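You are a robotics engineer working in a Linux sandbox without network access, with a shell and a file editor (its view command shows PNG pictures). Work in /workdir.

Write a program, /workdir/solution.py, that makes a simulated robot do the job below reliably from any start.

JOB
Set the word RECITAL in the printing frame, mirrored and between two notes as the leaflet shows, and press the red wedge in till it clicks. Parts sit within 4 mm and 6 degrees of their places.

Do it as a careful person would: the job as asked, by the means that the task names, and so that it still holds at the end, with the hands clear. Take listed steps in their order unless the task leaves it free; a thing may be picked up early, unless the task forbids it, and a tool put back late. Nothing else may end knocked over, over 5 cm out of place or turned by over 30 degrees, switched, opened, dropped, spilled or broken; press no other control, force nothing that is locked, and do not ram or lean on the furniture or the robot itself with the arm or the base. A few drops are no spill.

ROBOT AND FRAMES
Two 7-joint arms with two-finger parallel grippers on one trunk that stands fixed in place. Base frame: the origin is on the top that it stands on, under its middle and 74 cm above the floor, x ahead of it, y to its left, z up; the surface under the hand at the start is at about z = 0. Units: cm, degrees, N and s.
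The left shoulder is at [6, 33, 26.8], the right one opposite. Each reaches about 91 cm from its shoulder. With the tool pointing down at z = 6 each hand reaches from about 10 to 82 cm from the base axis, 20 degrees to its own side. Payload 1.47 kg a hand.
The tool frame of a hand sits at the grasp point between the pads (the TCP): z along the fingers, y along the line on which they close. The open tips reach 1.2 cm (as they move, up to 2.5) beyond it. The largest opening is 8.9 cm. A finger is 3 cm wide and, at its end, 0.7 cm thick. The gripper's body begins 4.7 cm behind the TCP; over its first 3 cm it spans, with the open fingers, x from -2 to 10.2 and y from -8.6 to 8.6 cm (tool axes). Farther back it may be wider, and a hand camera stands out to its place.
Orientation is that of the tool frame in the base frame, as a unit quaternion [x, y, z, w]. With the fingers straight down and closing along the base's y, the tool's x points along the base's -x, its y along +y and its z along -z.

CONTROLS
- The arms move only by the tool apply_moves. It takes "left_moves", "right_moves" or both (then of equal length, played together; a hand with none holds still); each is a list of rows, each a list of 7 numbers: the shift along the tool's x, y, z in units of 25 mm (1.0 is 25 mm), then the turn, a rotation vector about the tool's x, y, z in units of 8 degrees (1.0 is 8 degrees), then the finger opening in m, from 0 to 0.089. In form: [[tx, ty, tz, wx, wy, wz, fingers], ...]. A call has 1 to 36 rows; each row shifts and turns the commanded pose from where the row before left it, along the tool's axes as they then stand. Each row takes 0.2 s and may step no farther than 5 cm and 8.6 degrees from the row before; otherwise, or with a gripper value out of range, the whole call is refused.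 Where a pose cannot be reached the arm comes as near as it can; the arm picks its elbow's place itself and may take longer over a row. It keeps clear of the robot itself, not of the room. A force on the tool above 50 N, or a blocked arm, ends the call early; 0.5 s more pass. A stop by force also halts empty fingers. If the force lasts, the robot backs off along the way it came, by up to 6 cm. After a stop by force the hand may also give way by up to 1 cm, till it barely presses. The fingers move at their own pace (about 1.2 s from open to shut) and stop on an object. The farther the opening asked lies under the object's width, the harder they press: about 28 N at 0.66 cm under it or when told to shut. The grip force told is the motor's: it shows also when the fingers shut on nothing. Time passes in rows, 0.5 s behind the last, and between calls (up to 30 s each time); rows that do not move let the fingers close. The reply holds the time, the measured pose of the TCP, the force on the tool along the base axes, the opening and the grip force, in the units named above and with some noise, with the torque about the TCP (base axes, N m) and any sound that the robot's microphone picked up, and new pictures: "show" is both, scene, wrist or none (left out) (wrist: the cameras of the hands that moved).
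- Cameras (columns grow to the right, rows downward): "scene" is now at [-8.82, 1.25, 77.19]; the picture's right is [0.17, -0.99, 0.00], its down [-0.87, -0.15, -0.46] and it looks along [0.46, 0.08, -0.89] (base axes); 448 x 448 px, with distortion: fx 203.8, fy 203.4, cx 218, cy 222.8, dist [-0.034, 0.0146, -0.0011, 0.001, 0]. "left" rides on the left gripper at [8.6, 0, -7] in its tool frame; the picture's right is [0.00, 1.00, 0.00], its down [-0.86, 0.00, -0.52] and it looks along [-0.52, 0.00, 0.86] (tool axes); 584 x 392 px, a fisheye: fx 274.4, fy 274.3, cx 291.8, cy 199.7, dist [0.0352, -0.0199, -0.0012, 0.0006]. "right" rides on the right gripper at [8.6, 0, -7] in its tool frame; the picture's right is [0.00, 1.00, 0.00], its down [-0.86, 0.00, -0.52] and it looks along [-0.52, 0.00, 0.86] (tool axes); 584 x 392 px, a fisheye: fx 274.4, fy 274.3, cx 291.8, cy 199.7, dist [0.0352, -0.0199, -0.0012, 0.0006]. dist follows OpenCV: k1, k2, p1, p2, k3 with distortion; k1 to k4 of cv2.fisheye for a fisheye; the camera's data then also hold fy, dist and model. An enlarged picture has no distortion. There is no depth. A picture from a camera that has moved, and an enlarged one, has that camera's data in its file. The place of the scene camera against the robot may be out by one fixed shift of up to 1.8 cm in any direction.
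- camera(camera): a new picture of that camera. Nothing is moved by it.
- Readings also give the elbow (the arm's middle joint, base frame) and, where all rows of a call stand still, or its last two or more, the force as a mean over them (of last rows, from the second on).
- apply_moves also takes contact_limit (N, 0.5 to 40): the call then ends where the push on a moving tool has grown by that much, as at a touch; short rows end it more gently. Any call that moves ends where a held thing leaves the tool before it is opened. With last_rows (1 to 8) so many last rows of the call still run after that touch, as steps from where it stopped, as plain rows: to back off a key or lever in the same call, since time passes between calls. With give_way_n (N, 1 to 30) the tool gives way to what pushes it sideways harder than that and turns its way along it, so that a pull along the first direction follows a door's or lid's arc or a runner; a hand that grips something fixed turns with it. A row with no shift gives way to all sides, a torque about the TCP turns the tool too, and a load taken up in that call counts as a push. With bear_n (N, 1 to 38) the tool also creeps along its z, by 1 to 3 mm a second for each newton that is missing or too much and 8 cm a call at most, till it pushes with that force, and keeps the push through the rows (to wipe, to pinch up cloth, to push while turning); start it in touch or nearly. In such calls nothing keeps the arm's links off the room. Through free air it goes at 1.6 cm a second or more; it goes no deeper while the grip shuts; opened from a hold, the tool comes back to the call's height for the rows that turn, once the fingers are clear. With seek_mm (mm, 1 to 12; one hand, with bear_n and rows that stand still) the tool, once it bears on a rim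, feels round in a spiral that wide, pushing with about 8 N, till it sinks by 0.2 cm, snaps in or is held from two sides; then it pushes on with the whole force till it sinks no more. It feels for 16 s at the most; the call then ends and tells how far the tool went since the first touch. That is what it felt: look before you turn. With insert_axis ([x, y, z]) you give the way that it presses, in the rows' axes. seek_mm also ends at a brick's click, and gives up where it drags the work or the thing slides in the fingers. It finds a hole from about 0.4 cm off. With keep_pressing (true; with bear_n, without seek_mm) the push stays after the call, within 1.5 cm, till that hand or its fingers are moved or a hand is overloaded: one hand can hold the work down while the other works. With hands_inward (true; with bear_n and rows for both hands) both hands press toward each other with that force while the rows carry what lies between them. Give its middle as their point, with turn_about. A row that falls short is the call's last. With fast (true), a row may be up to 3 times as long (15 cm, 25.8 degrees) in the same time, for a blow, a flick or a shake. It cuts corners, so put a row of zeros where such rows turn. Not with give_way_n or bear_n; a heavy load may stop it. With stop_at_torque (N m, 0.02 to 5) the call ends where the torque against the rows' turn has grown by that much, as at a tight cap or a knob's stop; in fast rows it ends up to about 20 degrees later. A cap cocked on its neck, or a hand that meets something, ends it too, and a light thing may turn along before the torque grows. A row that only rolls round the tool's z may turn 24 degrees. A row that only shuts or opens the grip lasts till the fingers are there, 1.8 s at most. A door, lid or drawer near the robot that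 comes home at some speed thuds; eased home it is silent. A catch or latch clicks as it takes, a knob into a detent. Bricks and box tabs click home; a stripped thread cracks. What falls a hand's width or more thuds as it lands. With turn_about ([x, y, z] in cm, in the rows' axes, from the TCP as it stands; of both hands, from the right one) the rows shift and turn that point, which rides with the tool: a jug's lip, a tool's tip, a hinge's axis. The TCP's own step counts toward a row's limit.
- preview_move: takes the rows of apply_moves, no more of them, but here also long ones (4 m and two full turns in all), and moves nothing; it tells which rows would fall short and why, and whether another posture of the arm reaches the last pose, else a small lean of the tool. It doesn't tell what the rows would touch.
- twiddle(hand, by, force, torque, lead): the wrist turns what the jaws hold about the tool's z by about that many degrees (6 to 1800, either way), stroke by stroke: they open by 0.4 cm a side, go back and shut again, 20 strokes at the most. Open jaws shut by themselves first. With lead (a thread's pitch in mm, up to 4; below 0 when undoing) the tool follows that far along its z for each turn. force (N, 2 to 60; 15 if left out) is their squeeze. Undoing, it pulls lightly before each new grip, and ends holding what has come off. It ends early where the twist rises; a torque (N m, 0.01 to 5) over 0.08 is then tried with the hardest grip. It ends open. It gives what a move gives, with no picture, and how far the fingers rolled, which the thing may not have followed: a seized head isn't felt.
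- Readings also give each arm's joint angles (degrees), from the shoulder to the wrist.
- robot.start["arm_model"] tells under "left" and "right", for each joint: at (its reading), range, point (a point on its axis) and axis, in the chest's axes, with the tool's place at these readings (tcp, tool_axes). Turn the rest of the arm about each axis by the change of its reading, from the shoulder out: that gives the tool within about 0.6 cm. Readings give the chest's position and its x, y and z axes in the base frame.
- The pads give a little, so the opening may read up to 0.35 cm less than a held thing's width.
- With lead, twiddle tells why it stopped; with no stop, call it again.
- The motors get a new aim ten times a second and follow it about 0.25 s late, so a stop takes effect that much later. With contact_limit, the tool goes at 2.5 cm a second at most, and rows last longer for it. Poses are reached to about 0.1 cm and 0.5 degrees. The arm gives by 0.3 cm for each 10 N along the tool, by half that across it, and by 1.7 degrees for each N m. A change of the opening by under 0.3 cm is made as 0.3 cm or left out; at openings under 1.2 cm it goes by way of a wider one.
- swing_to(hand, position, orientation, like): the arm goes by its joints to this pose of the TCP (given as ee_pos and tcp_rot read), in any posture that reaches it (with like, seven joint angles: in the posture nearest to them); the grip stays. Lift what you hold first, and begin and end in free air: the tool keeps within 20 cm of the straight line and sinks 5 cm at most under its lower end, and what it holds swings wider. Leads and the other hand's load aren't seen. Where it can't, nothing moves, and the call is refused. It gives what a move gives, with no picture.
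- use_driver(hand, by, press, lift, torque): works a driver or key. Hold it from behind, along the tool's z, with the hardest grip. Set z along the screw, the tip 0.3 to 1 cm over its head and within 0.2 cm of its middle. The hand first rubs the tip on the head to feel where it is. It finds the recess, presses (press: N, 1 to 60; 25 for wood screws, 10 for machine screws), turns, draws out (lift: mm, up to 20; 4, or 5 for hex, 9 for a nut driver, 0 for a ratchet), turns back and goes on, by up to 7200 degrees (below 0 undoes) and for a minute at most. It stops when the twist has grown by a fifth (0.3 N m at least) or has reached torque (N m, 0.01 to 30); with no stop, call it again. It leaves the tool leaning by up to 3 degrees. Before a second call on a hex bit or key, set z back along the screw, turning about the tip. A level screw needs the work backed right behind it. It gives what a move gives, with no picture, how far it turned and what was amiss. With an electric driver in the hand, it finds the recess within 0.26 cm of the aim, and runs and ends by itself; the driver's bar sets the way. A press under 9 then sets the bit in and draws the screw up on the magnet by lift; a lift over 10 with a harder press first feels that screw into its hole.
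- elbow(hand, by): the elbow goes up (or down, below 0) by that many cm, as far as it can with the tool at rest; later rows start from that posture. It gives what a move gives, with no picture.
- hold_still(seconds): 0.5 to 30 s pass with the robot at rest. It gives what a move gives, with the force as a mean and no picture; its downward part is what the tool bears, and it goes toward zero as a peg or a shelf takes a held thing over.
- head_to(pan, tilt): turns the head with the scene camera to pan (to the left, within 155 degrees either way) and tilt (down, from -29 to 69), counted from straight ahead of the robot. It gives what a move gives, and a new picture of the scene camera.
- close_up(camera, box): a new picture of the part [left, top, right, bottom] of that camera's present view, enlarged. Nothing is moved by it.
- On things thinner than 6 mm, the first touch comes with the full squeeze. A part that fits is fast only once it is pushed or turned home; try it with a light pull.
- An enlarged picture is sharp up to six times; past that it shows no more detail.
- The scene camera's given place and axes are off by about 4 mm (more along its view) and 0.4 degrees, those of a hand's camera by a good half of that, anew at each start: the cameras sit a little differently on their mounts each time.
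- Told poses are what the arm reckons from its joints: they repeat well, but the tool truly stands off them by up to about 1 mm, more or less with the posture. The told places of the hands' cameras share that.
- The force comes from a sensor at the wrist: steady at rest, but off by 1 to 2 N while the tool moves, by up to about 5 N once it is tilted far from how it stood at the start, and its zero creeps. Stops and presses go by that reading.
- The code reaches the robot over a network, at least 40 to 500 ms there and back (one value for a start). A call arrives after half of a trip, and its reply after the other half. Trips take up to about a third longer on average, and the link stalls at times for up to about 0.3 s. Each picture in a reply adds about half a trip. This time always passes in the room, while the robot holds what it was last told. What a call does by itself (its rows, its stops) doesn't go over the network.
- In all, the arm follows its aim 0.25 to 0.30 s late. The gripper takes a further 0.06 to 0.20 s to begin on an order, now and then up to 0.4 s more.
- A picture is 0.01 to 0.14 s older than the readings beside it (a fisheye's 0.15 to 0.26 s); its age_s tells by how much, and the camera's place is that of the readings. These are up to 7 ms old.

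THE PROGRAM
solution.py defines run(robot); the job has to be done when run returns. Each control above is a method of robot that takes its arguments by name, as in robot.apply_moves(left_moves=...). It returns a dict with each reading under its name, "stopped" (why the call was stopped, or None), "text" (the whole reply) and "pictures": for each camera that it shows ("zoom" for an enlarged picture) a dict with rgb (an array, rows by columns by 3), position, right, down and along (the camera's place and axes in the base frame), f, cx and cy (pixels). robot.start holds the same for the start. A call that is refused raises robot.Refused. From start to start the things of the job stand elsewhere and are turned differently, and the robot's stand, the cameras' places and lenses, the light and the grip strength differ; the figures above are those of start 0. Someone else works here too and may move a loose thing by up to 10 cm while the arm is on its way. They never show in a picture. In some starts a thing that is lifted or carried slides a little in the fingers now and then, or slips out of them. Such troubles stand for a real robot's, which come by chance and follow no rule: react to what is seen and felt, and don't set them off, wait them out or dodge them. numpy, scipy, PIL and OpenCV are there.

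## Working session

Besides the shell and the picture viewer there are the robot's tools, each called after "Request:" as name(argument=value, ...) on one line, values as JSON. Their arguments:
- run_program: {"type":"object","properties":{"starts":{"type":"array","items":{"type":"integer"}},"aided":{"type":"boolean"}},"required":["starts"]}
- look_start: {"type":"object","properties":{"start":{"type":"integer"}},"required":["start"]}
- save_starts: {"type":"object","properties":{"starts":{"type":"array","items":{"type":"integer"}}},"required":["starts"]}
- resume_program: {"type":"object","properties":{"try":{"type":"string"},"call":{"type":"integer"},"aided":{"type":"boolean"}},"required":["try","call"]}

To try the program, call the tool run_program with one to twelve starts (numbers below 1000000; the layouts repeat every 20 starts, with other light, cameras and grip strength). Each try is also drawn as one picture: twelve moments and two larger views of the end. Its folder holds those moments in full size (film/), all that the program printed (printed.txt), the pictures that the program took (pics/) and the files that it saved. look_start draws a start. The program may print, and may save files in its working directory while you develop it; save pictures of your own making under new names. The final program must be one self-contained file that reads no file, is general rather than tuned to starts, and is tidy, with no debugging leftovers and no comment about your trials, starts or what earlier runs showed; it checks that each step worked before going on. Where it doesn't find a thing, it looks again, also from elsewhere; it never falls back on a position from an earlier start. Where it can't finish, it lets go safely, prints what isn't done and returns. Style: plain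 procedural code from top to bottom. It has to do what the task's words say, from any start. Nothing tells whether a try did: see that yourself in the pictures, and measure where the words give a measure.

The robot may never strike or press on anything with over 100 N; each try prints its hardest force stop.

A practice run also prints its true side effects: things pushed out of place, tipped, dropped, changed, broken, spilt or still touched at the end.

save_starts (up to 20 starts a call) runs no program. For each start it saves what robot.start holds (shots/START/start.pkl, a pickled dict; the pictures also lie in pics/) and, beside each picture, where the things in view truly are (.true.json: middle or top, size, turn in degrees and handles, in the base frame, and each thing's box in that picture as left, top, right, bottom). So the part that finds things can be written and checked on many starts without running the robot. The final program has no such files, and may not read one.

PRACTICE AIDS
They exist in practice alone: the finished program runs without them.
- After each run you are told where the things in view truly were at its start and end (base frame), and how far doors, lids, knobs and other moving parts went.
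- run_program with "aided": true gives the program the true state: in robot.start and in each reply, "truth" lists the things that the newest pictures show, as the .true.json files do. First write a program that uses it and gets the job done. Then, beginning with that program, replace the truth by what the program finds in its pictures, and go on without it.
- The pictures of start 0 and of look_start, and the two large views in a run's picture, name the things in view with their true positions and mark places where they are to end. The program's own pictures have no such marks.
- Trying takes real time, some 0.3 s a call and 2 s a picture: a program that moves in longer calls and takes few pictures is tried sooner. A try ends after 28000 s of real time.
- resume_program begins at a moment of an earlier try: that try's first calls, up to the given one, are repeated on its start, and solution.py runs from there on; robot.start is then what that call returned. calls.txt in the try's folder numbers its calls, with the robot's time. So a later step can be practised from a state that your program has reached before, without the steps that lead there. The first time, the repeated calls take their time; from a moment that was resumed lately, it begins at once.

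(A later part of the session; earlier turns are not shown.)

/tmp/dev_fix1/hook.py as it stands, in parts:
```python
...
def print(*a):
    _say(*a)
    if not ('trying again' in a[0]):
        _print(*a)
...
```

Request:
run_program(starts=[1212,2006], aided=false)

```text
start 1212: the program ran to its end; ended at 646 s after 444 calls; force stops 0; side effects: none; picture: runs/029_start1212/film.png
truly, at the start (base frame, cm): printing frame middle [20.3, -8.9, 0.8], turned 125.0 degrees; music note block middle [36.0, 6.1, 1.8], turned -112.0 degrees; letter l block middle [32.7, -44.3, 1.8], turned -6.0 degrees; letter a block middle [40.6, 12.2, 1.5], turned 175.0 degrees; letter t block middle [6.8, 20.9, 1.2], turned -63.0 degrees; letter i block middle [33.3, 23.4, 1.8], turned -70.0 degrees; letter c block middle [27.6, -24.9, 1.6], turned 146.0 degrees; letter e block middle [25.9, -37.9, 1.8], turned 98.0 degrees; letter r block middle [19.4, 8.7, 1.8], turned -70.0 degrees; music note block middle [19.6, -24.7, 1.6], turned -18.0 degrees; red locking wedge middle [25.1, -32.5, 1.4], turned 77.0 degrees; type setting leaflet middle [54.8, -16.4, 13.3], turned -87.0 degrees; second type board middle [28.1, -35.2, 0.3], turned -93.0 degrees; orange jotter middle [56.5, -66.5, 1.8], turned -95.0 degrees; black jotter middle [56.5, -66.5, 0.6], turned -87.0 degrees; blue paint bottle middle [63.0, 18.1, 7.8], turned -68.0 degrees
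truly, at the end (base frame, cm): printing frame middle [20.3, -8.9, 0.8], turned 125.0 degrees; music note block middle [25.4, -17.0, 1.9], turned 125.0 degrees; letter l block middle [24.3, -15.4, 1.9], turned 125.0 degrees; letter a block middle [23.0, -13.4, 1.9], turned 125.0 degrees; letter t block middle [21.4, -11.2, 1.9], turned 125.0 degrees; letter i block middle [20.3, -9.7, 1.9], turned -55.0 degrees; letter c block middle [19.3, -8.3, 1.9], turned 125.0 degrees; letter e block middle [18.0, -6.5, 1.9], turned 125.0 degrees; letter r block middle [16.7, -4.6, 1.9], turned 125.0 degrees; music note block middle [15.5, -2.9, 1.9], turned 124.0 degrees; red locking wedge middle [14.4, -1.3, 2.4], turned -55.0 degrees
checking the row: the arm found no way; trying again
Done: the row is set and the wedge has clicked.

start 2006: the program ran to its end; ended at 641 s after 440 calls; force stops 0; side effects: none; picture: runs/029_start2006/film.png
truly, at the start (base frame, cm): printing frame middle [23.9, -5.1, 0.8], turned 95.0 degrees; music note block middle [30.1, 29.5, 1.8], turned 173.0 degrees; letter l block middle [39.9, -26.8, 1.8], turned -59.0 degrees; letter a block middle [38.0, 16.1, 1.8], turned -68.0 degrees; letter t block middle [17.2, 26.7, 1.8], turned -153.0 degrees; letter i block middle [35.5, 21.3, 1.8], turned -162.0 degrees; letter c block middle [21.1, -33.4, 1.8], turned -23.0 degrees; letter e block middle [34.5, -31.5, 1.8], turned -10.0 degrees; letter r block middle [24.6, 19.8, 1.8], turned 165.0 degrees; music note block middle [40.8, -19.3, 0.9], turned 33.0 degrees; red locking wedge middle [28.2, -22.7, 1.3], turned 97.0 degrees; second type board middle [31.0, -32.4, 0.3], turned -83.0 degrees; type setting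 leaflet middle [59.1, -16.6, 13.3], turned -92.0 degrees; letter f block middle [30.4, 19.1, 1.8], turned -74.0 degrees; first type board middle [29.3, 22.9, 0.3], turned -74.0 degrees; orange jotter middle [56.5, -61.5, 1.8], turned -95.0 degrees
truly, at the end (base frame, cm): printing frame middle [23.8, -5.1, 0.8], turned 95.0 degrees; music note block middle [22.6, 2.5, 1.9], turned 95.0 degrees; letter l block middle [24.1, -12.8, 1.9], turned 95.0 degrees; letter a block middle [23.8, -10.4, 1.9], turned 95.0 degrees; letter t block middle [23.6, -7.7, 1.9], turned 95.0 degrees; letter i block middle [23.4, -5.9, 1.9], turned -85.0 degrees; letter c block middle [23.2, -4.1, 1.9], turned 95.0 degrees; letter e block middle [23.0, -1.9, 1.9], turned 95.0 degrees; letter r block middle [22.8, 0.4, 1.9], turned 95.0 degrees; music note block middle [24.2, -14.7, 1.9], turned 95.0 degrees; red locking wedge middle [22.5, 4.3, 2.4], turned 94.0 degrees
setting the note: the fingers did not close on it; trying again
Done: the row is set and the wedge has clicked.
```

Request:
run_program(starts=[1313,1414,1515,1616,1717,1818,1919,2020,2123,2229], aided=false)

```text
start 1313: the program ran to its end; ended at 768 s after 440 calls; force stops 0; side effects: none; picture: runs/030_start1313/film.png
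truly, at the start (base frame, cm): printing frame middle [25.1, -3.1, 0.8], turned -30.0 degrees; music note block middle [33.2, 35.9, 1.8], turned 124.0 degrees; letter l block middle [37.1, -33.1, 1.8], turned -18.0 degrees; letter a block middle [43.7, 30.5, 1.8], turned -141.0 degrees; letter t block middle [26.7, 30.1, 1.8], turned 15.0 degrees; letter i block middle [29.1, 16.2, 1.5], turned -137.0 degrees; letter c block middle [25.1, -15.7, 1.8], turned -123.0 degrees; letter e block middle [20.9, -34.2, 1.2], turned -2.0 degrees; letter r block middle [34.5, 15.2, 1.5], turned -30.0 degrees; music note block middle [45.2, -23.8, 1.5], turned -111.0 degrees; red locking wedge middle [28.6, -27.2, 1.4], turned 150.0 degrees; second type board middle [33.0, -24.1, 0.3], turned -86.0 degrees; letter f block middle [36.1, 22.7, 1.8], turned -89.0 degrees; type setting leaflet middle [62.0, -7.7, 13.3], turned -96.0 degrees; first type board middle [36.0, 26.7, 0.3], turned -89.0 degrees; blue paint bottle middle [68.0, 28.1, 7.8], turned -68.0 degrees
truly, at the end (base frame, cm): printing frame middle [25.1, -3.1, 0.8], turned -30.0 degrees; music note block middle [32.0, -6.5, 1.9], turned -30.0 degrees; letter l block middle [18.7, 1.2, 1.9], turned -30.0 degrees; letter a block middle [20.8, 0.0, 1.9], turned -30.0 degrees; letter t block middle [23.2, -1.4, 1.9], turned -30.0 degrees; letter i block middle [24.8, -2.3, 1.9], turned -30.0 degrees; letter c block middle [26.3, -3.2, 1.9], turned -30.0 degrees; letter e block middle [28.2, -4.3, 1.9], turned -30.0 degrees; letter r block middle [30.2, -5.4, 1.9], turned -30.0 degrees; music note block middle [17.1, 2.1, 1.9], turned -30.0 degrees; red locking wedge middle [33.6, -7.4, 2.4], turned -30.0 degrees
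setting the note: it has slipped out; trying again
Done: the row is set and the wedge has clicked.

start 1414: the program ran to its end; ended at 673 s after 426 calls; force stops 0; side effects: none; picture: runs/030_start1414/film.png
truly, at the start (base frame, cm): printing frame middle [20.2, -6.5, 0.8], turned -134.0 degrees; music note block middle [23.0, 24.9, 1.8], turned -23.0 degrees; letter l block middle [19.1, -22.6, 1.8], turned -65.0 degrees; letter a block middle [38.4, 22.2, 1.8], turned 17.0 degrees; letter t block middle [17.9, 24.0, 1.8], turned 71.0 degrees; letter i block middle [34.2, 9.8, 1.5], turned -142.0 degrees; letter c block middle [32.5, -32.0, 1.8], turned -129.0 degrees; letter e block middle [38.3, -30.3, 1.8], turned -49.0 degrees; letter r block middle [16.9, 9.6, 1.5], turned 101.0 degrees; music note block middle [32.2, -23.1, 1.8], turned 130.0 degrees; red locking wedge middle [24.0, -32.5, 1.4], turned -91.0 degrees; type setting leaflet middle [59.3, -9.4, 13.3], turned -88.0 degrees; orange jotter middle [56.5, -61.5, 1.8], turned -95.0 degrees; letter f block middle [28.5, 16.5, 1.8], turned -90.0 degrees; black jotter middle [56.5, -61.5, 0.6], turned -87.0 degrees; second type board middle [29.6, -30.9, 0.3], turned -84.0 degrees
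truly, at the end (base frame, cm): printing frame middle [20.2, -6.5, 0.8], turned -134.0 degrees; music note block middle [15.2, -12.4, 1.9], turned -134.0 degrees; letter l block middle [25.9, -1.4, 1.9], turned -134.0 degrees; letter a block middle [24.2, -3.1, 1.9], turned -134.0 degrees; letter t block middle [22.3, -5.0, 1.9], turned -134.0 degrees; letter i block middle [21.0, -6.4, 1.9], turned -134.0 degrees; letter c block middle [19.8, -7.7, 1.9], turned -134.0 degrees; letter e block middle [18.3, -9.3, 1.9], turned -134.0 degrees; letter r block middle [16.7, -10.9, 1.9], turned -134.0 degrees; music note block middle [27.2, 0.0, 1.9], turned -134.0 degrees; red locking wedge middle [13.9, -13.7, 2.4], turned -134.0 degrees
Done: the row is set and the wedge has clicked.

start 1515: the program ran to its end; ended at 766 s after 489 calls; force stops 0; side effects: none; picture: runs/030_start1515/film.png
truly, at the start (base frame, cm): printing frame middle [31.6, 3.5, 0.8], turned -106.0 degrees; music note block middle [44.0, 42.4, 0.9], turned -8.0 degrees; letter l block middle [24.3, -29.2, 1.8], turned -162.0 degrees; letter a block middle [40.4, 35.7, 1.8], turned 156.0 degrees; letter t block middle [25.7, 38.3, 1.8], turned -168.0 degrees; letter i block middle [46.4, 21.4, 0.6], turned -7.0 degrees; letter c block middle [29.6, -22.0, 1.8], turned -77.0 degrees; letter e block middle [45.6, -23.1, 1.5], turned 79.0 degrees; letter r block middle [25.8, 21.5, 1.8], turned -117.0 degrees; music note block middle [24.1, -18.4, 1.8], turned 41.0 degrees; red locking wedge middle [26.8, -12.7, 1.4], turned 107.0 degrees; letter f block middle [33.5, 26.5, 1.8], turned -90.0 degrees; first type board middle [33.5, 30.5, 0.3], turned -90.0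 degrees; type setting leaflet middle [60.0, 5.0, 13.3], turned -93.0 degrees; second type board middle [33.5, -20.5, 0.3], turned -90.0 degrees; blue paint bottle middle [68.0, 33.1, 7.8], turned -68.0 degrees
truly, at the end (base frame, cm): printing frame middle [31.7, 3.5, 0.8], turned -106.0 degrees; music note block middle [30.0, -4.0, 1.9], turned -106.0 degrees; letter l block middle [34.3, 10.7, 1.9], turned -106.0 degrees; letter a block middle [33.6, 8.4, 1.9], turned -106.0 degrees; letter t block middle [32.8, 5.8, 1.9], turned -106.0 degrees; letter i block middle [32.4, 4.0, 1.9], turned 74.0 degrees; letter c block middle [31.9, 2.3, 1.9], turned -106.0 degrees; letter e block middle [31.2, 0.2, 1.9], turned -106.0 degrees; letter r block middle [30.6, -2.0, 1.9], turned -106.0 degrees; music note block middle [34.8, 12.5, 1.9], turned -106.0 degrees; red locking wedge middle [29.5, -5.8, 2.4], turned 74.0 degrees
setting the I: the arm was stopped on its way: stopped (right hand): the held thing left the tool; the commanded pose is now the measured one; trying again
Done: the row is set and the wedge has clicked.

start 1616: the program ran to its end; ended at 701 s after 449 calls; force stops 0; side effects: none; picture: runs/030_start1616/film.png
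truly, at the start (base frame, cm): printing frame middle [21.0, -4.5, 0.8], turned -54.0 degrees; music note block middle [34.2, 13.0, 1.8], turned 131.0 degrees; letter l block middle [35.1, -40.4, 1.6], turned 115.0 degrees; letter a block middle [35.5, 22.4, 1.8], turned -28.0 degrees; letter t block middle [18.0, 27.4, 1.8], turned 148.0 degrees; letter i block middle [26.8, 28.3, 1.8], turned 100.0 degrees; letter c block middle [17.6, -25.6, 1.8], turned 46.0 degrees; letter e block middle [39.2, -29.9, 1.8], turned -90.0 degrees; letter r block middle [18.4, 14.2, 1.6], turned -106.0 degrees; music note block middle [28.5, -24.9, 1.8], turned -109.0 degrees; red locking wedge middle [27.4, -19.9, 1.3], turned 88.0 degrees; type setting leaflet middle [58.0, -6.8, 13.3], turned -86.0 degrees; second type board middle [28.3, -30.0, 0.3], turned -92.0 degrees; blue paint bottle middle [63.0, 23.1, 7.8], turned -68.0 degrees; letter f block middle [29.9, 16.8, 1.8], turned -83.0 degrees; orange jotter middle [56.5, -61.5, 1.8], turned -95.0 degrees
truly, at the end (base frame, cm): printing frame middle [21.0, -4.5, 0.8], turned -54.0 degrees; music note block middle [15.8, 3.5, 1.9], turned -54.0 degrees; letter l block middle [16.9, 2.0, 1.9], turned -54.0 degrees; letter a block middle [18.3, 0.1, 1.9], turned -54.0 degrees; letter t block middle [19.9, -2.1, 1.9], turned -54.0 degrees; letter i block middle [21.0, -3.6, 1.9], turned 126.0 degrees; letter c block middle [22.1, -5.0, 1.9], turned -54.0 degrees; letter e block middle [23.3, -6.9, 1.9], turned -54.0 degrees; letter r block middle [24.7, -8.7, 1.9], turned -54.0 degrees; music note block middle [25.9, -10.4, 1.9], turned -54.0 degrees; red locking wedge middle [27.0, -11.9, 2.4], turned -54.0 degrees
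setting the A: the fingers did not close on it; trying again
Done: the row is set and the wedge has clicked.

start 1717: the program ran to its end; ended at 737 s after 437 calls; force stops 0; side effects: none; picture: runs/030_start1717/film.png
truly, at the start (base frame, cm): printing frame middle [25.3, -3.3, 0.8], turned -8.0 degrees; music note block middle [26.9, 11.4, 1.8], turned -68.0 degrees; letter l block middle [44.3, -21.2, 1.8], turned 165.0 degrees; letter a block middle [30.7, 30.8, 1.6], turned -70.0 degrees; letter t block middle [11.6, 20.1, 1.2], turned -59.0 degrees; letter i block middle [33.0, 11.6, 1.8], turned -80.0 degrees; letter c block middle [34.6, -20.2, 1.8], turned -115.0 degrees; letter e block middle [41.5, -33.5, 1.8], turned -174.0 degrees; letter r block middle [43.5, 17.3, 1.8], turned 117.0 degrees; music note block middle [26.8, -26.5, 1.8], turned -107.0 degrees; red locking wedge middle [29.0, -31.9, 1.4], turned 87.0 degrees; second type board middle [34.0, -27.9, 0.3], turned -94.0 degrees; type setting leaflet middle [60.7, -11.6, 13.3], turned -99.0 degrees; letter f block middle [33.5, 16.5, 1.8], turned -90.0 degrees; first type board middle [33.5, 20.5, 0.3], turned -90.0 degrees; blue paint bottle middle [68.0, 23.1, 7.8], turned -68.0 degrees
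truly, at the end (base frame, cm): printing frame middle [25.3, -3.3, 0.8], turned -8.0 degrees; music note block middle [15.9, -1.4, 1.9], turned -8.0 degrees; letter l block middle [17.7, -1.7, 1.9], turned -8.0 degrees; letter a block middle [20.1, -2.0, 1.9], turned -8.0 degrees; letter t block middle [22.8, -2.4, 1.9], turned -8.0 degrees; letter i block middle [24.7, -2.7, 1.9], turned 172.0 degrees; letter c block middle [26.4, -2.9, 1.9], turned -8.0 degrees; letter e block middle [28.6, -3.3, 1.9], turned -8.0 degrees; letter r block middle [30.9, -3.6, 1.9], turned -8.0 degrees; music note block middle [33.0, -3.9, 1.9], turned -8.0 degrees; red locking wedge middle [34.8, -4.1, 2.4], turned -8.0 degrees
Done: the row is set and the wedge has clicked.

start 1818: the program ran to its end; ended at 692 s after 412 calls; force stops 0; side effects: none; picture: runs/030_start1818/film.png
truly, at the start (base frame, cm): printing frame middle [23.1, 0.3, 0.8], turned 128.0 degrees; music note block middle [39.3, 34.1, 1.7], turned 134.0 degrees; letter l block middle [18.2, -16.5, 1.6], turned -168.0 degrees; letter a block middle [38.4, 23.6, 1.8], turned -102.0 degrees; letter t block middle [17.6, 29.3, 1.6], turned 78.0 degrees; letter i block middle [31.3, 33.3, 1.8], turned -70.0 degrees; letter c block middle [39.3, -29.0, 1.8], turned -33.0 degrees; letter e block middle [19.6, -24.8, 1.8], turned -168.0 degrees; letter r block middle [20.1, 18.3, 1.8], turned 30.0 degrees; music note block middle [36.3, -34.9, 1.8], turned -41.0 degrees; red locking wedge middle [24.3, -15.7, 1.2], turned 92.0 degrees; letter f block middle [28.5, 21.0, 1.8], turned -95.0 degrees; type setting leaflet middle [54.4, -0.5, 13.3], turned -86.0 degrees; second type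 board middle [29.8, -26.2, 0.3], turned -88.0 degrees; first type board middle [28.9, 25.0, 0.3], turned -95.0 degrees; orange jotter middle [56.5, -56.5, 1.8], turned -95.0 degrees
truly, at the end (base frame, cm): printing frame middle [23.1, 0.2, 0.8], turned 128.0 degrees; music note block middle [18.0, 6.0, 1.9], turned 128.0 degrees; letter l block middle [27.5, -6.1, 1.9], turned 128.0 degrees; letter a block middle [25.9, -4.2, 1.9], turned 128.0 degrees; letter t block middle [24.3, -2.1, 1.9], turned 128.0 degrees; letter i block middle [23.2, -0.6, 1.9], turned -52.0 degrees; letter c block middle [22.1, 0.8, 1.9], turned 128.0 degrees; letter e block middle [20.7, 2.6, 1.9], turned 128.0 degrees; letter r block middle [19.3, 4.4, 1.9], turned 128.0 degrees; music note block middle [28.6, -7.6, 1.9], turned 128.0 degrees; red locking wedge middle [16.9, 7.5, 2.4], turned 127.0 degrees
setting the L: the fingers did not close on it; trying again
Done: the row is set and the wedge has clicked.

start 1919: the program ran to its end; ended at 728 s after 430 calls; force stops 0; side effects: none; picture: runs/030_start1919/film.png
truly, at the start (base frame, cm): printing frame middle [22.7, 15.0, 0.8], turned -168.0 degrees; music note block middle [29.5, 36.7, 1.8], turned -43.0 degrees; letter l block middle [28.3, -10.1, 1.8], turned -123.0 degrees; letter a block middle [17.5, 35.5, 1.7], turned 28.0 degrees; letter t block middle [6.3, 57.6, 1.2], turned -91.0 degrees; letter i block middle [37.7, 52.7, 1.8], turned 148.0 degrees; letter c block middle [29.0, 3.6, 1.8], turned -108.0 degrees; letter e block middle [37.7, -4.1, 1.8], turned 156.0 degrees; letter r block middle [23.2, 37.2, 1.8], turned -173.0 degrees; music note block middle [20.7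, -13.4, 1.8], turned 122.0 degrees; red locking wedge middle [20.9, -3.7, 1.4], turned 178.0 degrees; type setting leaflet middle [54.3, 14.0, 13.3], turned -83.0 degrees; second type board middle [28.5, -5.5, 0.3], turned -90.0 degrees; first type board middle [28.5, 45.5, 0.3], turned -90.0 degrees; letter f block middle [28.5, 41.5, 1.8], turned -90.0 degrees
truly, at the end (base frame, cm): printing frame middle [22.7, 15.0, 0.8], turned -168.0 degrees; music note block middle [32.1, 16.6, 1.9], turned -168.0 degrees; letter l block middle [30.3, 16.2, 1.9], turned -168.0 degrees; letter a block middle [27.9, 15.6, 1.9], turned -168.0 degrees; letter t block middle [25.3, 15.1, 1.9], turned -168.0 degrees; letter i block middle [23.4, 14.7, 1.9], turned 12.0 degrees; letter c block middle [21.7, 14.3, 1.9], turned -168.0 degrees; letter e block middle [19.5, 13.9, 1.9], turned -168.0 degrees; letter r block middle [17.3, 13.3, 1.9], turned -168.0 degrees; music note block middle [15.3, 12.9, 1.9], turned -168.0 degrees; red locking wedge middle [13.5, 12.5, 2.4], turned -168.0 degrees; closet door middle [-2.3, -51.6, 31.7], slid to 88.0 (shut 0.0, open 88.0)
truly, parts that move: closet door slides from 0 (shut) to 880 (open) mm: 880 at the start, 880 to 880 on the way, 880 at the end
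setting the wedge: the fingers did not close on it; trying again
Done: the row is set and the wedge has clicked.

start 2020: the program ran to its end; ended at 752 s after 402 calls; force stops 0; side effects: none; picture: runs/030_start2020/film.png
truly, at the start (base frame, cm): printing frame middle [22.4, 5.3, 0.8], turned -110.0 degrees; music note block middle [36.5, 28.7, 1.8], turned 112.0 degrees; letter l block middle [18.5, -11.8, 1.8], turned 85.0 degrees; letter a block middle [37.9, 22.9, 1.8], turned -45.0 degrees; letter t block middle [19.8, 36.3, 1.8], turned -158.0 degrees; letter i block middle [38.3, 37.4, 1.8], turned 124.0 degrees; letter c block middle [40.0, -18.3, 1.7], turned 78.0 degrees; letter e block middle [20.0, -20.8, 1.8], turned 111.0 degrees; letter r block middle [21.9, 24.4, 1.8], turned -119.0 degrees; music note block middle [28.7, -16.3, 1.8], turned 73.0 degrees; red locking wedge middle [26.9, -23.8, 1.4], turned 180.0 degrees; type setting leaflet middle [54.9, -4.9, 13.3], turned -91.0 degrees; second type board middle [28.5, -20.5, 0.3], turned -90.0 degrees; letter f block middle [28.3, 26.0, 1.8], turned -97.0 degrees; first type board middle [28.8, 30.0, 0.3], turned -97.0 degrees; blue paint bottle middle [63.0, 33.1, 7.8], turned -68.0 degrees
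truly, at the end (base frame, cm): printing frame middle [22.5, 5.4, 0.8], turned -110.0 degrees; music note block middle [26.3, 14.1, 1.9], turned -110.0 degrees; letter l block middle [25.7, 12.4, 1.9], turned -110.0 degrees; letter a block middle [24.8, 10.1, 1.9], turned -110.0 degrees; letter t block middle [23.8, 7.6, 1.9], turned -110.0 degrees; letter i block middle [23.2, 5.8, 1.9], turned 70.0 degrees; letter c block middle [22.6, 4.2, 1.9], turned -110.0 degrees; letter e block middle [21.8, 2.1, 1.9], turned -110.0 degrees; letter r block middle [21.0, -0.1, 1.9], turned -110.0 degrees; music note block middle [20.3, -2.0, 1.9], turned -110.0 degrees; red locking wedge middle [19.7, -3.8, 2.4], turned -111.0 degrees
setting the L: the fingers did not close on it; trying again
Done: the row is set and the wedge has clicked.

start 2123: the program ran to its end; ended at 724 s after 483 calls; force stops 0; side effects: none; picture: runs/030_start2123/film.png
truly, at the start (base frame, cm): printing frame middle [25.1, -4.1, 0.8], turned 24.0 degrees; music note block middle [32.0, 31.5, 0.9], turned 78.0 degrees; letter l block middle [33.3, -21.1, 1.5], turned -49.0 degrees; letter a block middle [25.7, 16.1, 1.8], turned 65.0 degrees; letter t block middle [16.3, 19.6, 1.2], turned -175.0 degrees; letter i block middle [38.3, 30.0, 1.5], turned 132.0 degrees; letter c block middle [22.8, -25.8, 1.8], turned -80.0 degrees; letter e block middle [21.5, -41.0, 1.1], turned 11.0 degrees; letter r block middle [40.8, 10.2, 1.8], turned 101.0 degrees; music note block middle [39.3, -36.5, 1.8], turned 165.0 degrees; red locking wedge middle [29.3, -34.5, 1.4], turned 166.0 degrees; type setting leaflet middle [63.1, -6.9, 13.3], turned -88.0 degrees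; second type board middle [34.1, -31.7, 0.3], turned -83.0 degrees; letter f block middle [34.2, 15.6, 1.8], turned -95.0 degrees; first type board middle [34.6, 19.6, 0.3], turned -95.0 degrees; blue paint bottle middle [68.0, 23.1, 7.8], turned -68.0 degrees
truly, at the end (base frame, cm): printing frame middle [25.1, -4.1, 0.8], turned 24.0 degrees; music note block middle [31.9, -0.5, 1.9], turned 25.0 degrees; letter l block middle [17.9, -6.8, 1.9], turned 24.0 degrees; letter a block middle [20.1, -5.9, 1.9], turned 24.0 degrees; letter t block middle [22.6, -4.7, 1.9], turned 24.0 degrees; letter i block middle [24.3, -4.0, 1.9], turned 24.0 degrees; letter c block middle [25.9, -3.2, 1.9], turned 24.0 degrees; letter e block middle [27.9, -2.3, 1.9], turned 24.0 degrees; letter r block middle [30.0, -1.3, 1.9], turned 24.0 degrees; music note block middle [16.2, -7.6, 1.9], turned 24.0 degrees; red locking wedge middle [33.6, 0.3, 2.4], turned 24.0 degrees
truly, parts that move: closet door slides from 0 (shut) to 880 (open) mm: 880 at the start, 880 to 880 on the way, 880 at the end
setting the E: the fingers did not close on it; trying again
Done: the row is set and the wedge has clicked.

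start 2229: the program ran to its end; ended at 649 s after 426 calls; force stops 0; side effects: none; picture: runs/030_start2229/film.png
truly, at the start (base frame, cm): printing frame middle [32.4, -5.1, 0.8], turned -159.0 degrees; music note block middle [40.2, 26.2, 1.8], turned 27.0 degrees; letter l block middle [37.3, -35.5, 1.8], turned 37.0 degrees; letter a block middle [45.7, 18.0, 1.6], turned -68.0 degrees; letter t block middle [17.9, 33.3, 1.2], turned 109.0 degrees; letter i block middle [38.9, 19.8, 1.8], turned 91.0 degrees; letter c block middle [44.8, -34.4, 1.8], turned 96.0 degrees; letter e block middle [30.0, -30.9, 1.8], turned -161.0 degrees; letter r block middle [24.0, 13.7, 1.8], turned 178.0 degrees; music note block middle [26.5, -19.0, 1.2], turned -114.0 degrees; red locking wedge middle [29.6, -26.2, 1.4], turned -37.0 degrees; letter f block middle [33.8, 15.6, 1.8], turned -94.0 degrees; type setting leaflet middle [60.9, -8.2, 13.3], turned -91.0 degrees; first type board middle [34.0, 19.6, 0.3], turned -94.0 degrees; blue paint bottle middle [68.0, 23.1, 7.8], turned -68.0 degrees; yellow paint bottle middle [66.8, 31.3, 7.8], turned -82.0 degrees
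truly, at the end (base frame, cm): printing frame middle [32.4, -5.1, 0.8], turned -159.0 degrees; music note block middle [41.4, -2.1, 1.9], turned -159.0 degrees; letter l block middle [39.7, -2.8, 1.9], turned -159.0 degrees; letter a block middle [37.5, -3.7, 1.9], turned -159.0 degrees; letter t block middle [34.9, -4.6, 1.9], turned -159.0 degrees; letter i block middle [33.2, -5.4, 1.9], turned 21.0 degrees; letter c block middle [31.5, -6.0, 1.9], turned -159.0 degrees; letter e block middle [29.5, -6.8, 1.9], turned -159.0 degrees; letter r block middle [27.3, -7.6, 1.9], turned -159.0 degrees; music note block middle [25.4, -8.4, 1.9], turned -159.0 degrees; red locking wedge middle [23.7, -9.0, 2.4], turned 21.0 degrees
setting the A: the fingers did not close on it; trying again
Done: the row is set and the wedge has clicked.
```

```bash
cd /workdir; ls runs/030_start1313 runs/030_start1313/film | head -40; cmp solution.py /tmp/final_v2.py && echo same; cat > /tmp/ends.txt <<'E'
1212 20.3 -8.9 125 | 25.4 -17.0 125, 24.3 -15.4 125, 23.0 -13.4 125, 21.4 -11.2 125, 20.3 -9.7 -55, 19.3 -8.3 125, 18.0 -6.5 125, 16.7 -4.6 125, 15.5 -2.9 124, 14.4 -1.3 -55
2006 23.8 -5.1 95 | 24.2 -14.7 95, 24.1 -12.8 95, 23.8 -10.4 95, 23.6 -7.7 95, 23.4 -5.9 -85, 23.2 -4.1 95, 23.0 -1.9 95, 22.8 0.4 95, 22.6 2.5 95, 22.5 4.3 94
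1313 25.1 -3.1 -30 | 17.1 2.1 -30, 18.7 1.2 -30, 20.8 0.0 -30, 23.2 -1.4 -30, 24.8 -2.3 -30, 26.3 -3.2 -30, 28.2 -4.3 -30, 30.2 -5.4 -30, 32.0 -6.5 -30, 33.6 -7.4 -30
1414 20.2 -6.5 -134 | 27.2 0.0 -134, 25.9 -1.4 -134, 24.2 -3.1 -134, 22.3 -5.0 -134, 21.0 -6.4 -134, 19.8 -7.7 -134, 18.3 -9.3 -134, 16.7 -10.9 -134, 15.2 -12.4 -134, 13.9 -13.7 -134
1515 31.7 3.5 -106 | 34.8 12.5 -106, 34.3 10.7 -106, 33.6 8.4 -106, 32.8 5.8 -106, 32.4 4.0 74, 31.9 2.3 -106, 31.2 0.2 -106, 30.6 -2.0 -106, 30.0 -4.0 -106, 29.5 -5.8 74
1616 21.0 -4.5 -54 | 15.8 3.5 -54, 16.9 2.0 -54, 18.3 0.1 -54, 19.9 -2.1 -54, 21.0 -3.6 126, 22.1 -5.0 -54, 23.3 -6.9 -54, 24.7 -8.7 -54, 25.9 -10.4 -54, 27.0 -11.9 -54
1717 25.3 -3.3 -8 | 15.9 -1.4 -8, 17.7 -1.7 -8, 20.1 -2.0 -8, 22.8 -2.4 -8, 24.7 -2.7 172, 26.4 -2.9 -8, 28.6 -3.3 -8, 30.9 -3.6 -8, 33.0 -3.9 -8, 34.8 -4.1 -8
1818 23.1 0.2 128 | 28.6 -7.6 128, 27.5 -6.1 128, 25.9 -4.2 128, 24.3 -2.1 128, 23.2 -0.6 -52, 22.1 0.8 128, 20.7 2.6 128, 19.3 4.4 128, 18.0 6.0 128, 16.9 7.5 127
1919 22.7 15.0 -168 | 32.1 16.6 -168, 30.3 16.2 -168, 27.9 15.6 -168, 25.3 15.1 -168, 23.4 14.7 12, 21.7 14.3 -168, 19.5 13.9 -168, 17.3 13.3 -168, 15.3 12.9 -168, 13.5 12.5 -168
2020 22.5 5.4 -110 | 26.3 14.1 -110, 25.7 12.4 -110, 24.8 10.1 -110, 23.8 7.6 -110, 23.2 5.8 70, 22.6 4.2 -110, 21.8 2.1 -110, 21.0 -0.1 -110, 20.3 -2.0 -110, 19.7 -3.8 -111
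2123 25.1 -4.1 24 | 16.2 -7.6 24, 17.9 -6.8 24, 20.1 -5.9 24, 22.6 -4.7 24, 24.3 -4.0 24, 25.9 -3.2 24, 27.9 -2.3 24, 30.0 -1.3 24, 31.9 -0.5 25, 33.6 0.3 24
2229 32.4 -5.1 -159 | 41.4 -2.1 -159, 39.7 -2.8 -159, 37.5 -3.7 -159, 34.9 -4.6 -159, 33.2 -5.4 21, 31.5 -6.0 -159, 29.5 -6.8 -159, 27.3 -7.6 -159, 25.4 -8.4 -159, 23.7 -9.0 21
E
python3 - <<'E'
import numpy as np
np.set_printoptions(precision=2,suppress=True,linewidth=200)
w=np.array([1.7,2.0,2.8,2.6,1.2,2.3,2.2,2.4,1.7,1.6])
tight=-10.35+np.cumsum(w)-w/2; tight[-1]=9.55
print('sum',w.sum(),tight)
for l in open('/tmp/ends.txt'):
    a,b=l.split('|'); s,x,y,h=a.split(); x,y,h=float(x),float(y),float(h)
    P=np.array([[float(v) for v in p.split()] for p in b.split(',')])
    c,si=np.cos(np.radians(h)),np.sin(np.radians(h))
    loc=(P[:,:2]-[x,y])@np.array([[c,-si],[si,c]])
    dy=(P[:,2]-h+180)%360-180; dy[[4,9]]=(dy[[4,9]]+90)%180-90
    print(s,'along',loc[:,0]-tight,'max across %.2f'%abs(loc[:,1]-0.5).max(),'max turn',abs(dy).max())
E
```

```text
runs/030_start1313:
calls.txt
film
film.png
pics
printed.txt
solution.py

runs/030_start1313/film:
00_0s.png
01_37s.png
02_62s.png
03_102s.png
04_138s.png
05_191s.png
06_241s.png
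07_336s.png
08_420s.png
09_581s.png
10_680s.png
11_768s.png
same
sum 20.500000000000004 [-9.5  -7.65 -5.25 -2.55 -0.65  1.1   3.35  5.65  7.7   9.55]
1212 along [-0.06  0.03  0.02  0.04 -0.01 -0.03 -0.06 -0.06 -0.03  0.06] max across 0.13 max turn 1.0
2006 along [-0.1  -0.05 -0.03 -0.02 -0.11 -0.05 -0.09 -0.08 -0.02 -0.07] max across 0.13 max turn 1.0
1313 along [-0.03 -0.04 -0.02  0.05 -0.01 -0.01 -0.07 -0.08 -0.02 -0.04] max across 0.06 max turn 0.0
1414 along [-0.04  0.02  0.03  0.01  0.02  0.04 -0.02 -0.05  0.02  0.01] max across 0.08 max turn 0.0
1515 along [-0.01  0.01  0.02  0.04 -0.02 -0.   -0.04 -0.06 -0.02 -0.  ] max across 0.08 max turn 0.0
1616 along [-0.03 -0.02 -0.06 -0.04 -0.08 -0.05 -0.06 -0.08 -0.05 -0.04] max across 0.10 max turn 0.0
1717 along [-0.07 -0.1  -0.08 -0.05 -0.03 -0.07 -0.08 -0.06  0.01 -0.03] max across 0.07 max turn 0.0
1818 along [-0.03 -0.02  0.06 -0.   -0.04 -0.01  0.02 -0.    0.01  0.02] max across 0.11 max turn 1.0
1919 along [-0.03 -0.03  0.04 -0.01  0.03  0.02  0.01 -0.01 -0.03 -0.03] max across 0.11 max turn 0.0
2020 along [ 0.02 -0.02  0.05  0.04  0.03 -0.01 -0.01  0.03  0.01  0.05] max across 0.11 max turn 1.0
2123 along [-0.05 -0.03 -0.05  0.02 -0.04 -0.   -0.06 -0.03 -0.02  0.  ] max across 0.11 max turn 1.0
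2229 along [ 0.02  0.01 -0.01  0.04  0.01  0.06 -0.03  0.01  0.02 -0.03] max across 0.08 max turn 0.0
```

View /workdir/runs/030_start1515/film.png

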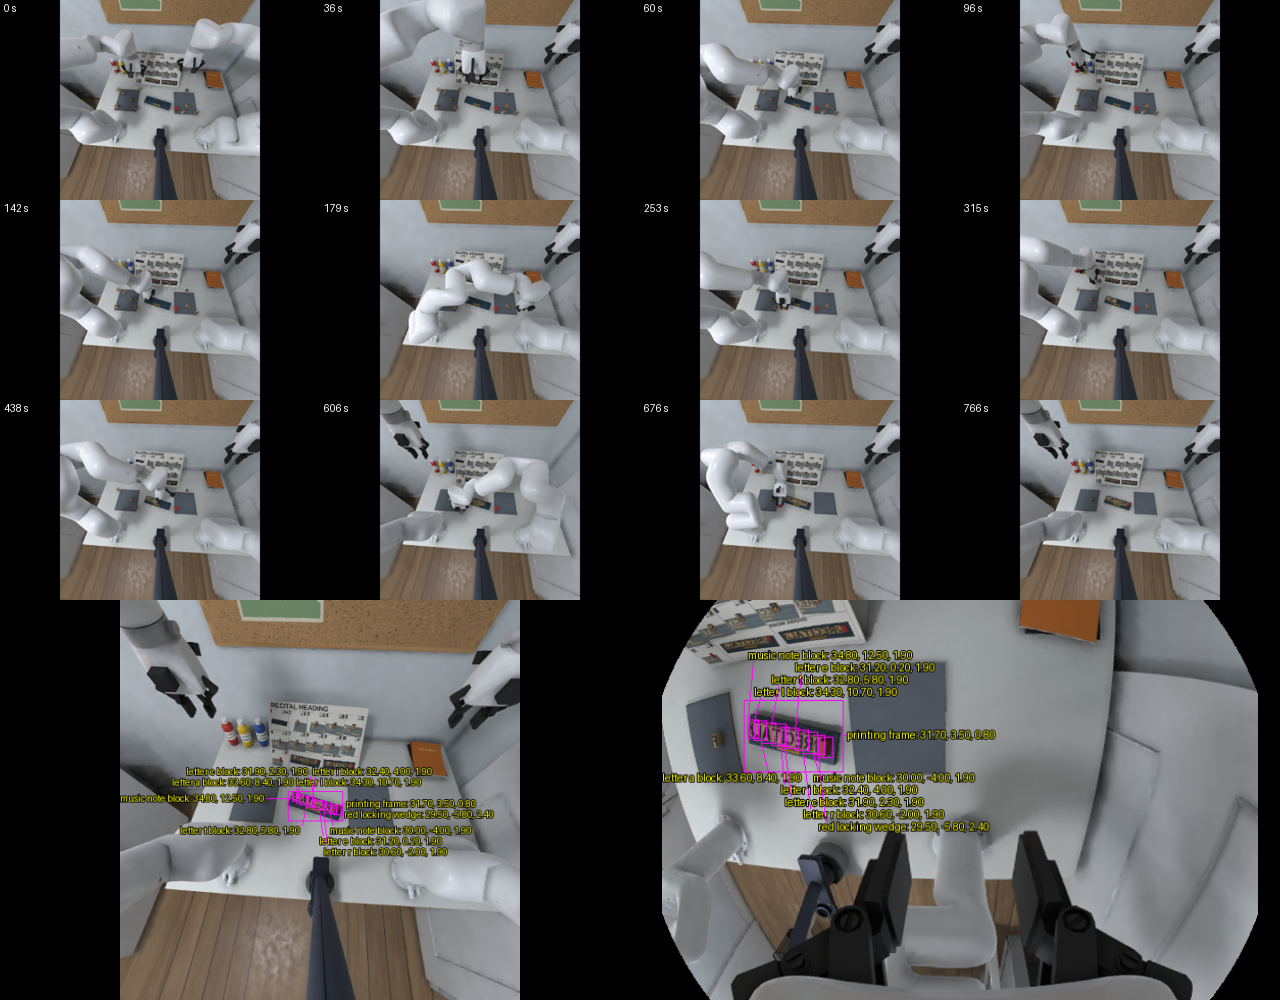

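```bash
cd /workdir; ls runs/030_start1515/pics/*.png | tail -14; ls runs/030_start1515/pics/*.png | head -3; python3 - <<'E'
import glob
from PIL import Image
fs=sorted(glob.glob('runs/030_start1515/pics/*zoom*.png'))[-10:]
ims=[Image.open(f).convert('RGB').resize((256,256)) for f in fs]
W=Image.new('RGB',(1280,512+520))
for i,im in enumerate(ims): W.paste(im,(256*(i%5),256*(i//5)))
wide=sorted(f for f in glob.glob('runs/030_start1515/pics/*.png') if 'zoom' not in f)
print(wide[:5],wide[-2:])
lf=[f for f in wide if 'left' in f][1]
W.paste(Image.open(lf).convert('RGB').crop((130,60,450,320)).resize((640,520),Image.LANCZOS),(0,512))
W.paste(Image.open(wide[-1]).convert('RGB').resize((640,430),Image.LANCZOS),(640,512))
W.save('v/b.png')
E
```

```text
runs/030_start1515/pics/496_zoom.png
runs/030_start1515/pics/503_zoom.png
runs/030_start1515/pics/506_right.png
runs/030_start1515/pics/525_zoom.png
runs/030_start1515/pics/526_zoom.png
runs/030_start1515/pics/527_zoom.png
runs/030_start1515/pics/528_zoom.png
runs/030_start1515/pics/529_zoom.png
runs/030_start1515/pics/530_zoom.png
runs/030_start1515/pics/531_zoom.png
runs/030_start1515/pics/532_zoom.png
runs/030_start1515/pics/533_zoom.png
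runs/030_start1515/pics/534_zoom.png
runs/030_start1515/pics/539_zoom.png
runs/030_start1515/pics/000_left.png
runs/030_start1515/pics/000_right.png
runs/030_start1515/pics/000_scene.png
['runs/030_start1515/pics/000_left.png', 'runs/030_start1515/pics/000_right.png', 'runs/030_start1515/pics/000_scene.png', 'runs/030_start1515/pics/017_left.png', 'runs/030_start1515/pics/020_left.png'] ['runs/030_start1515/pics/495_right.png', 'runs/030_start1515/pics/506_right.png']
```

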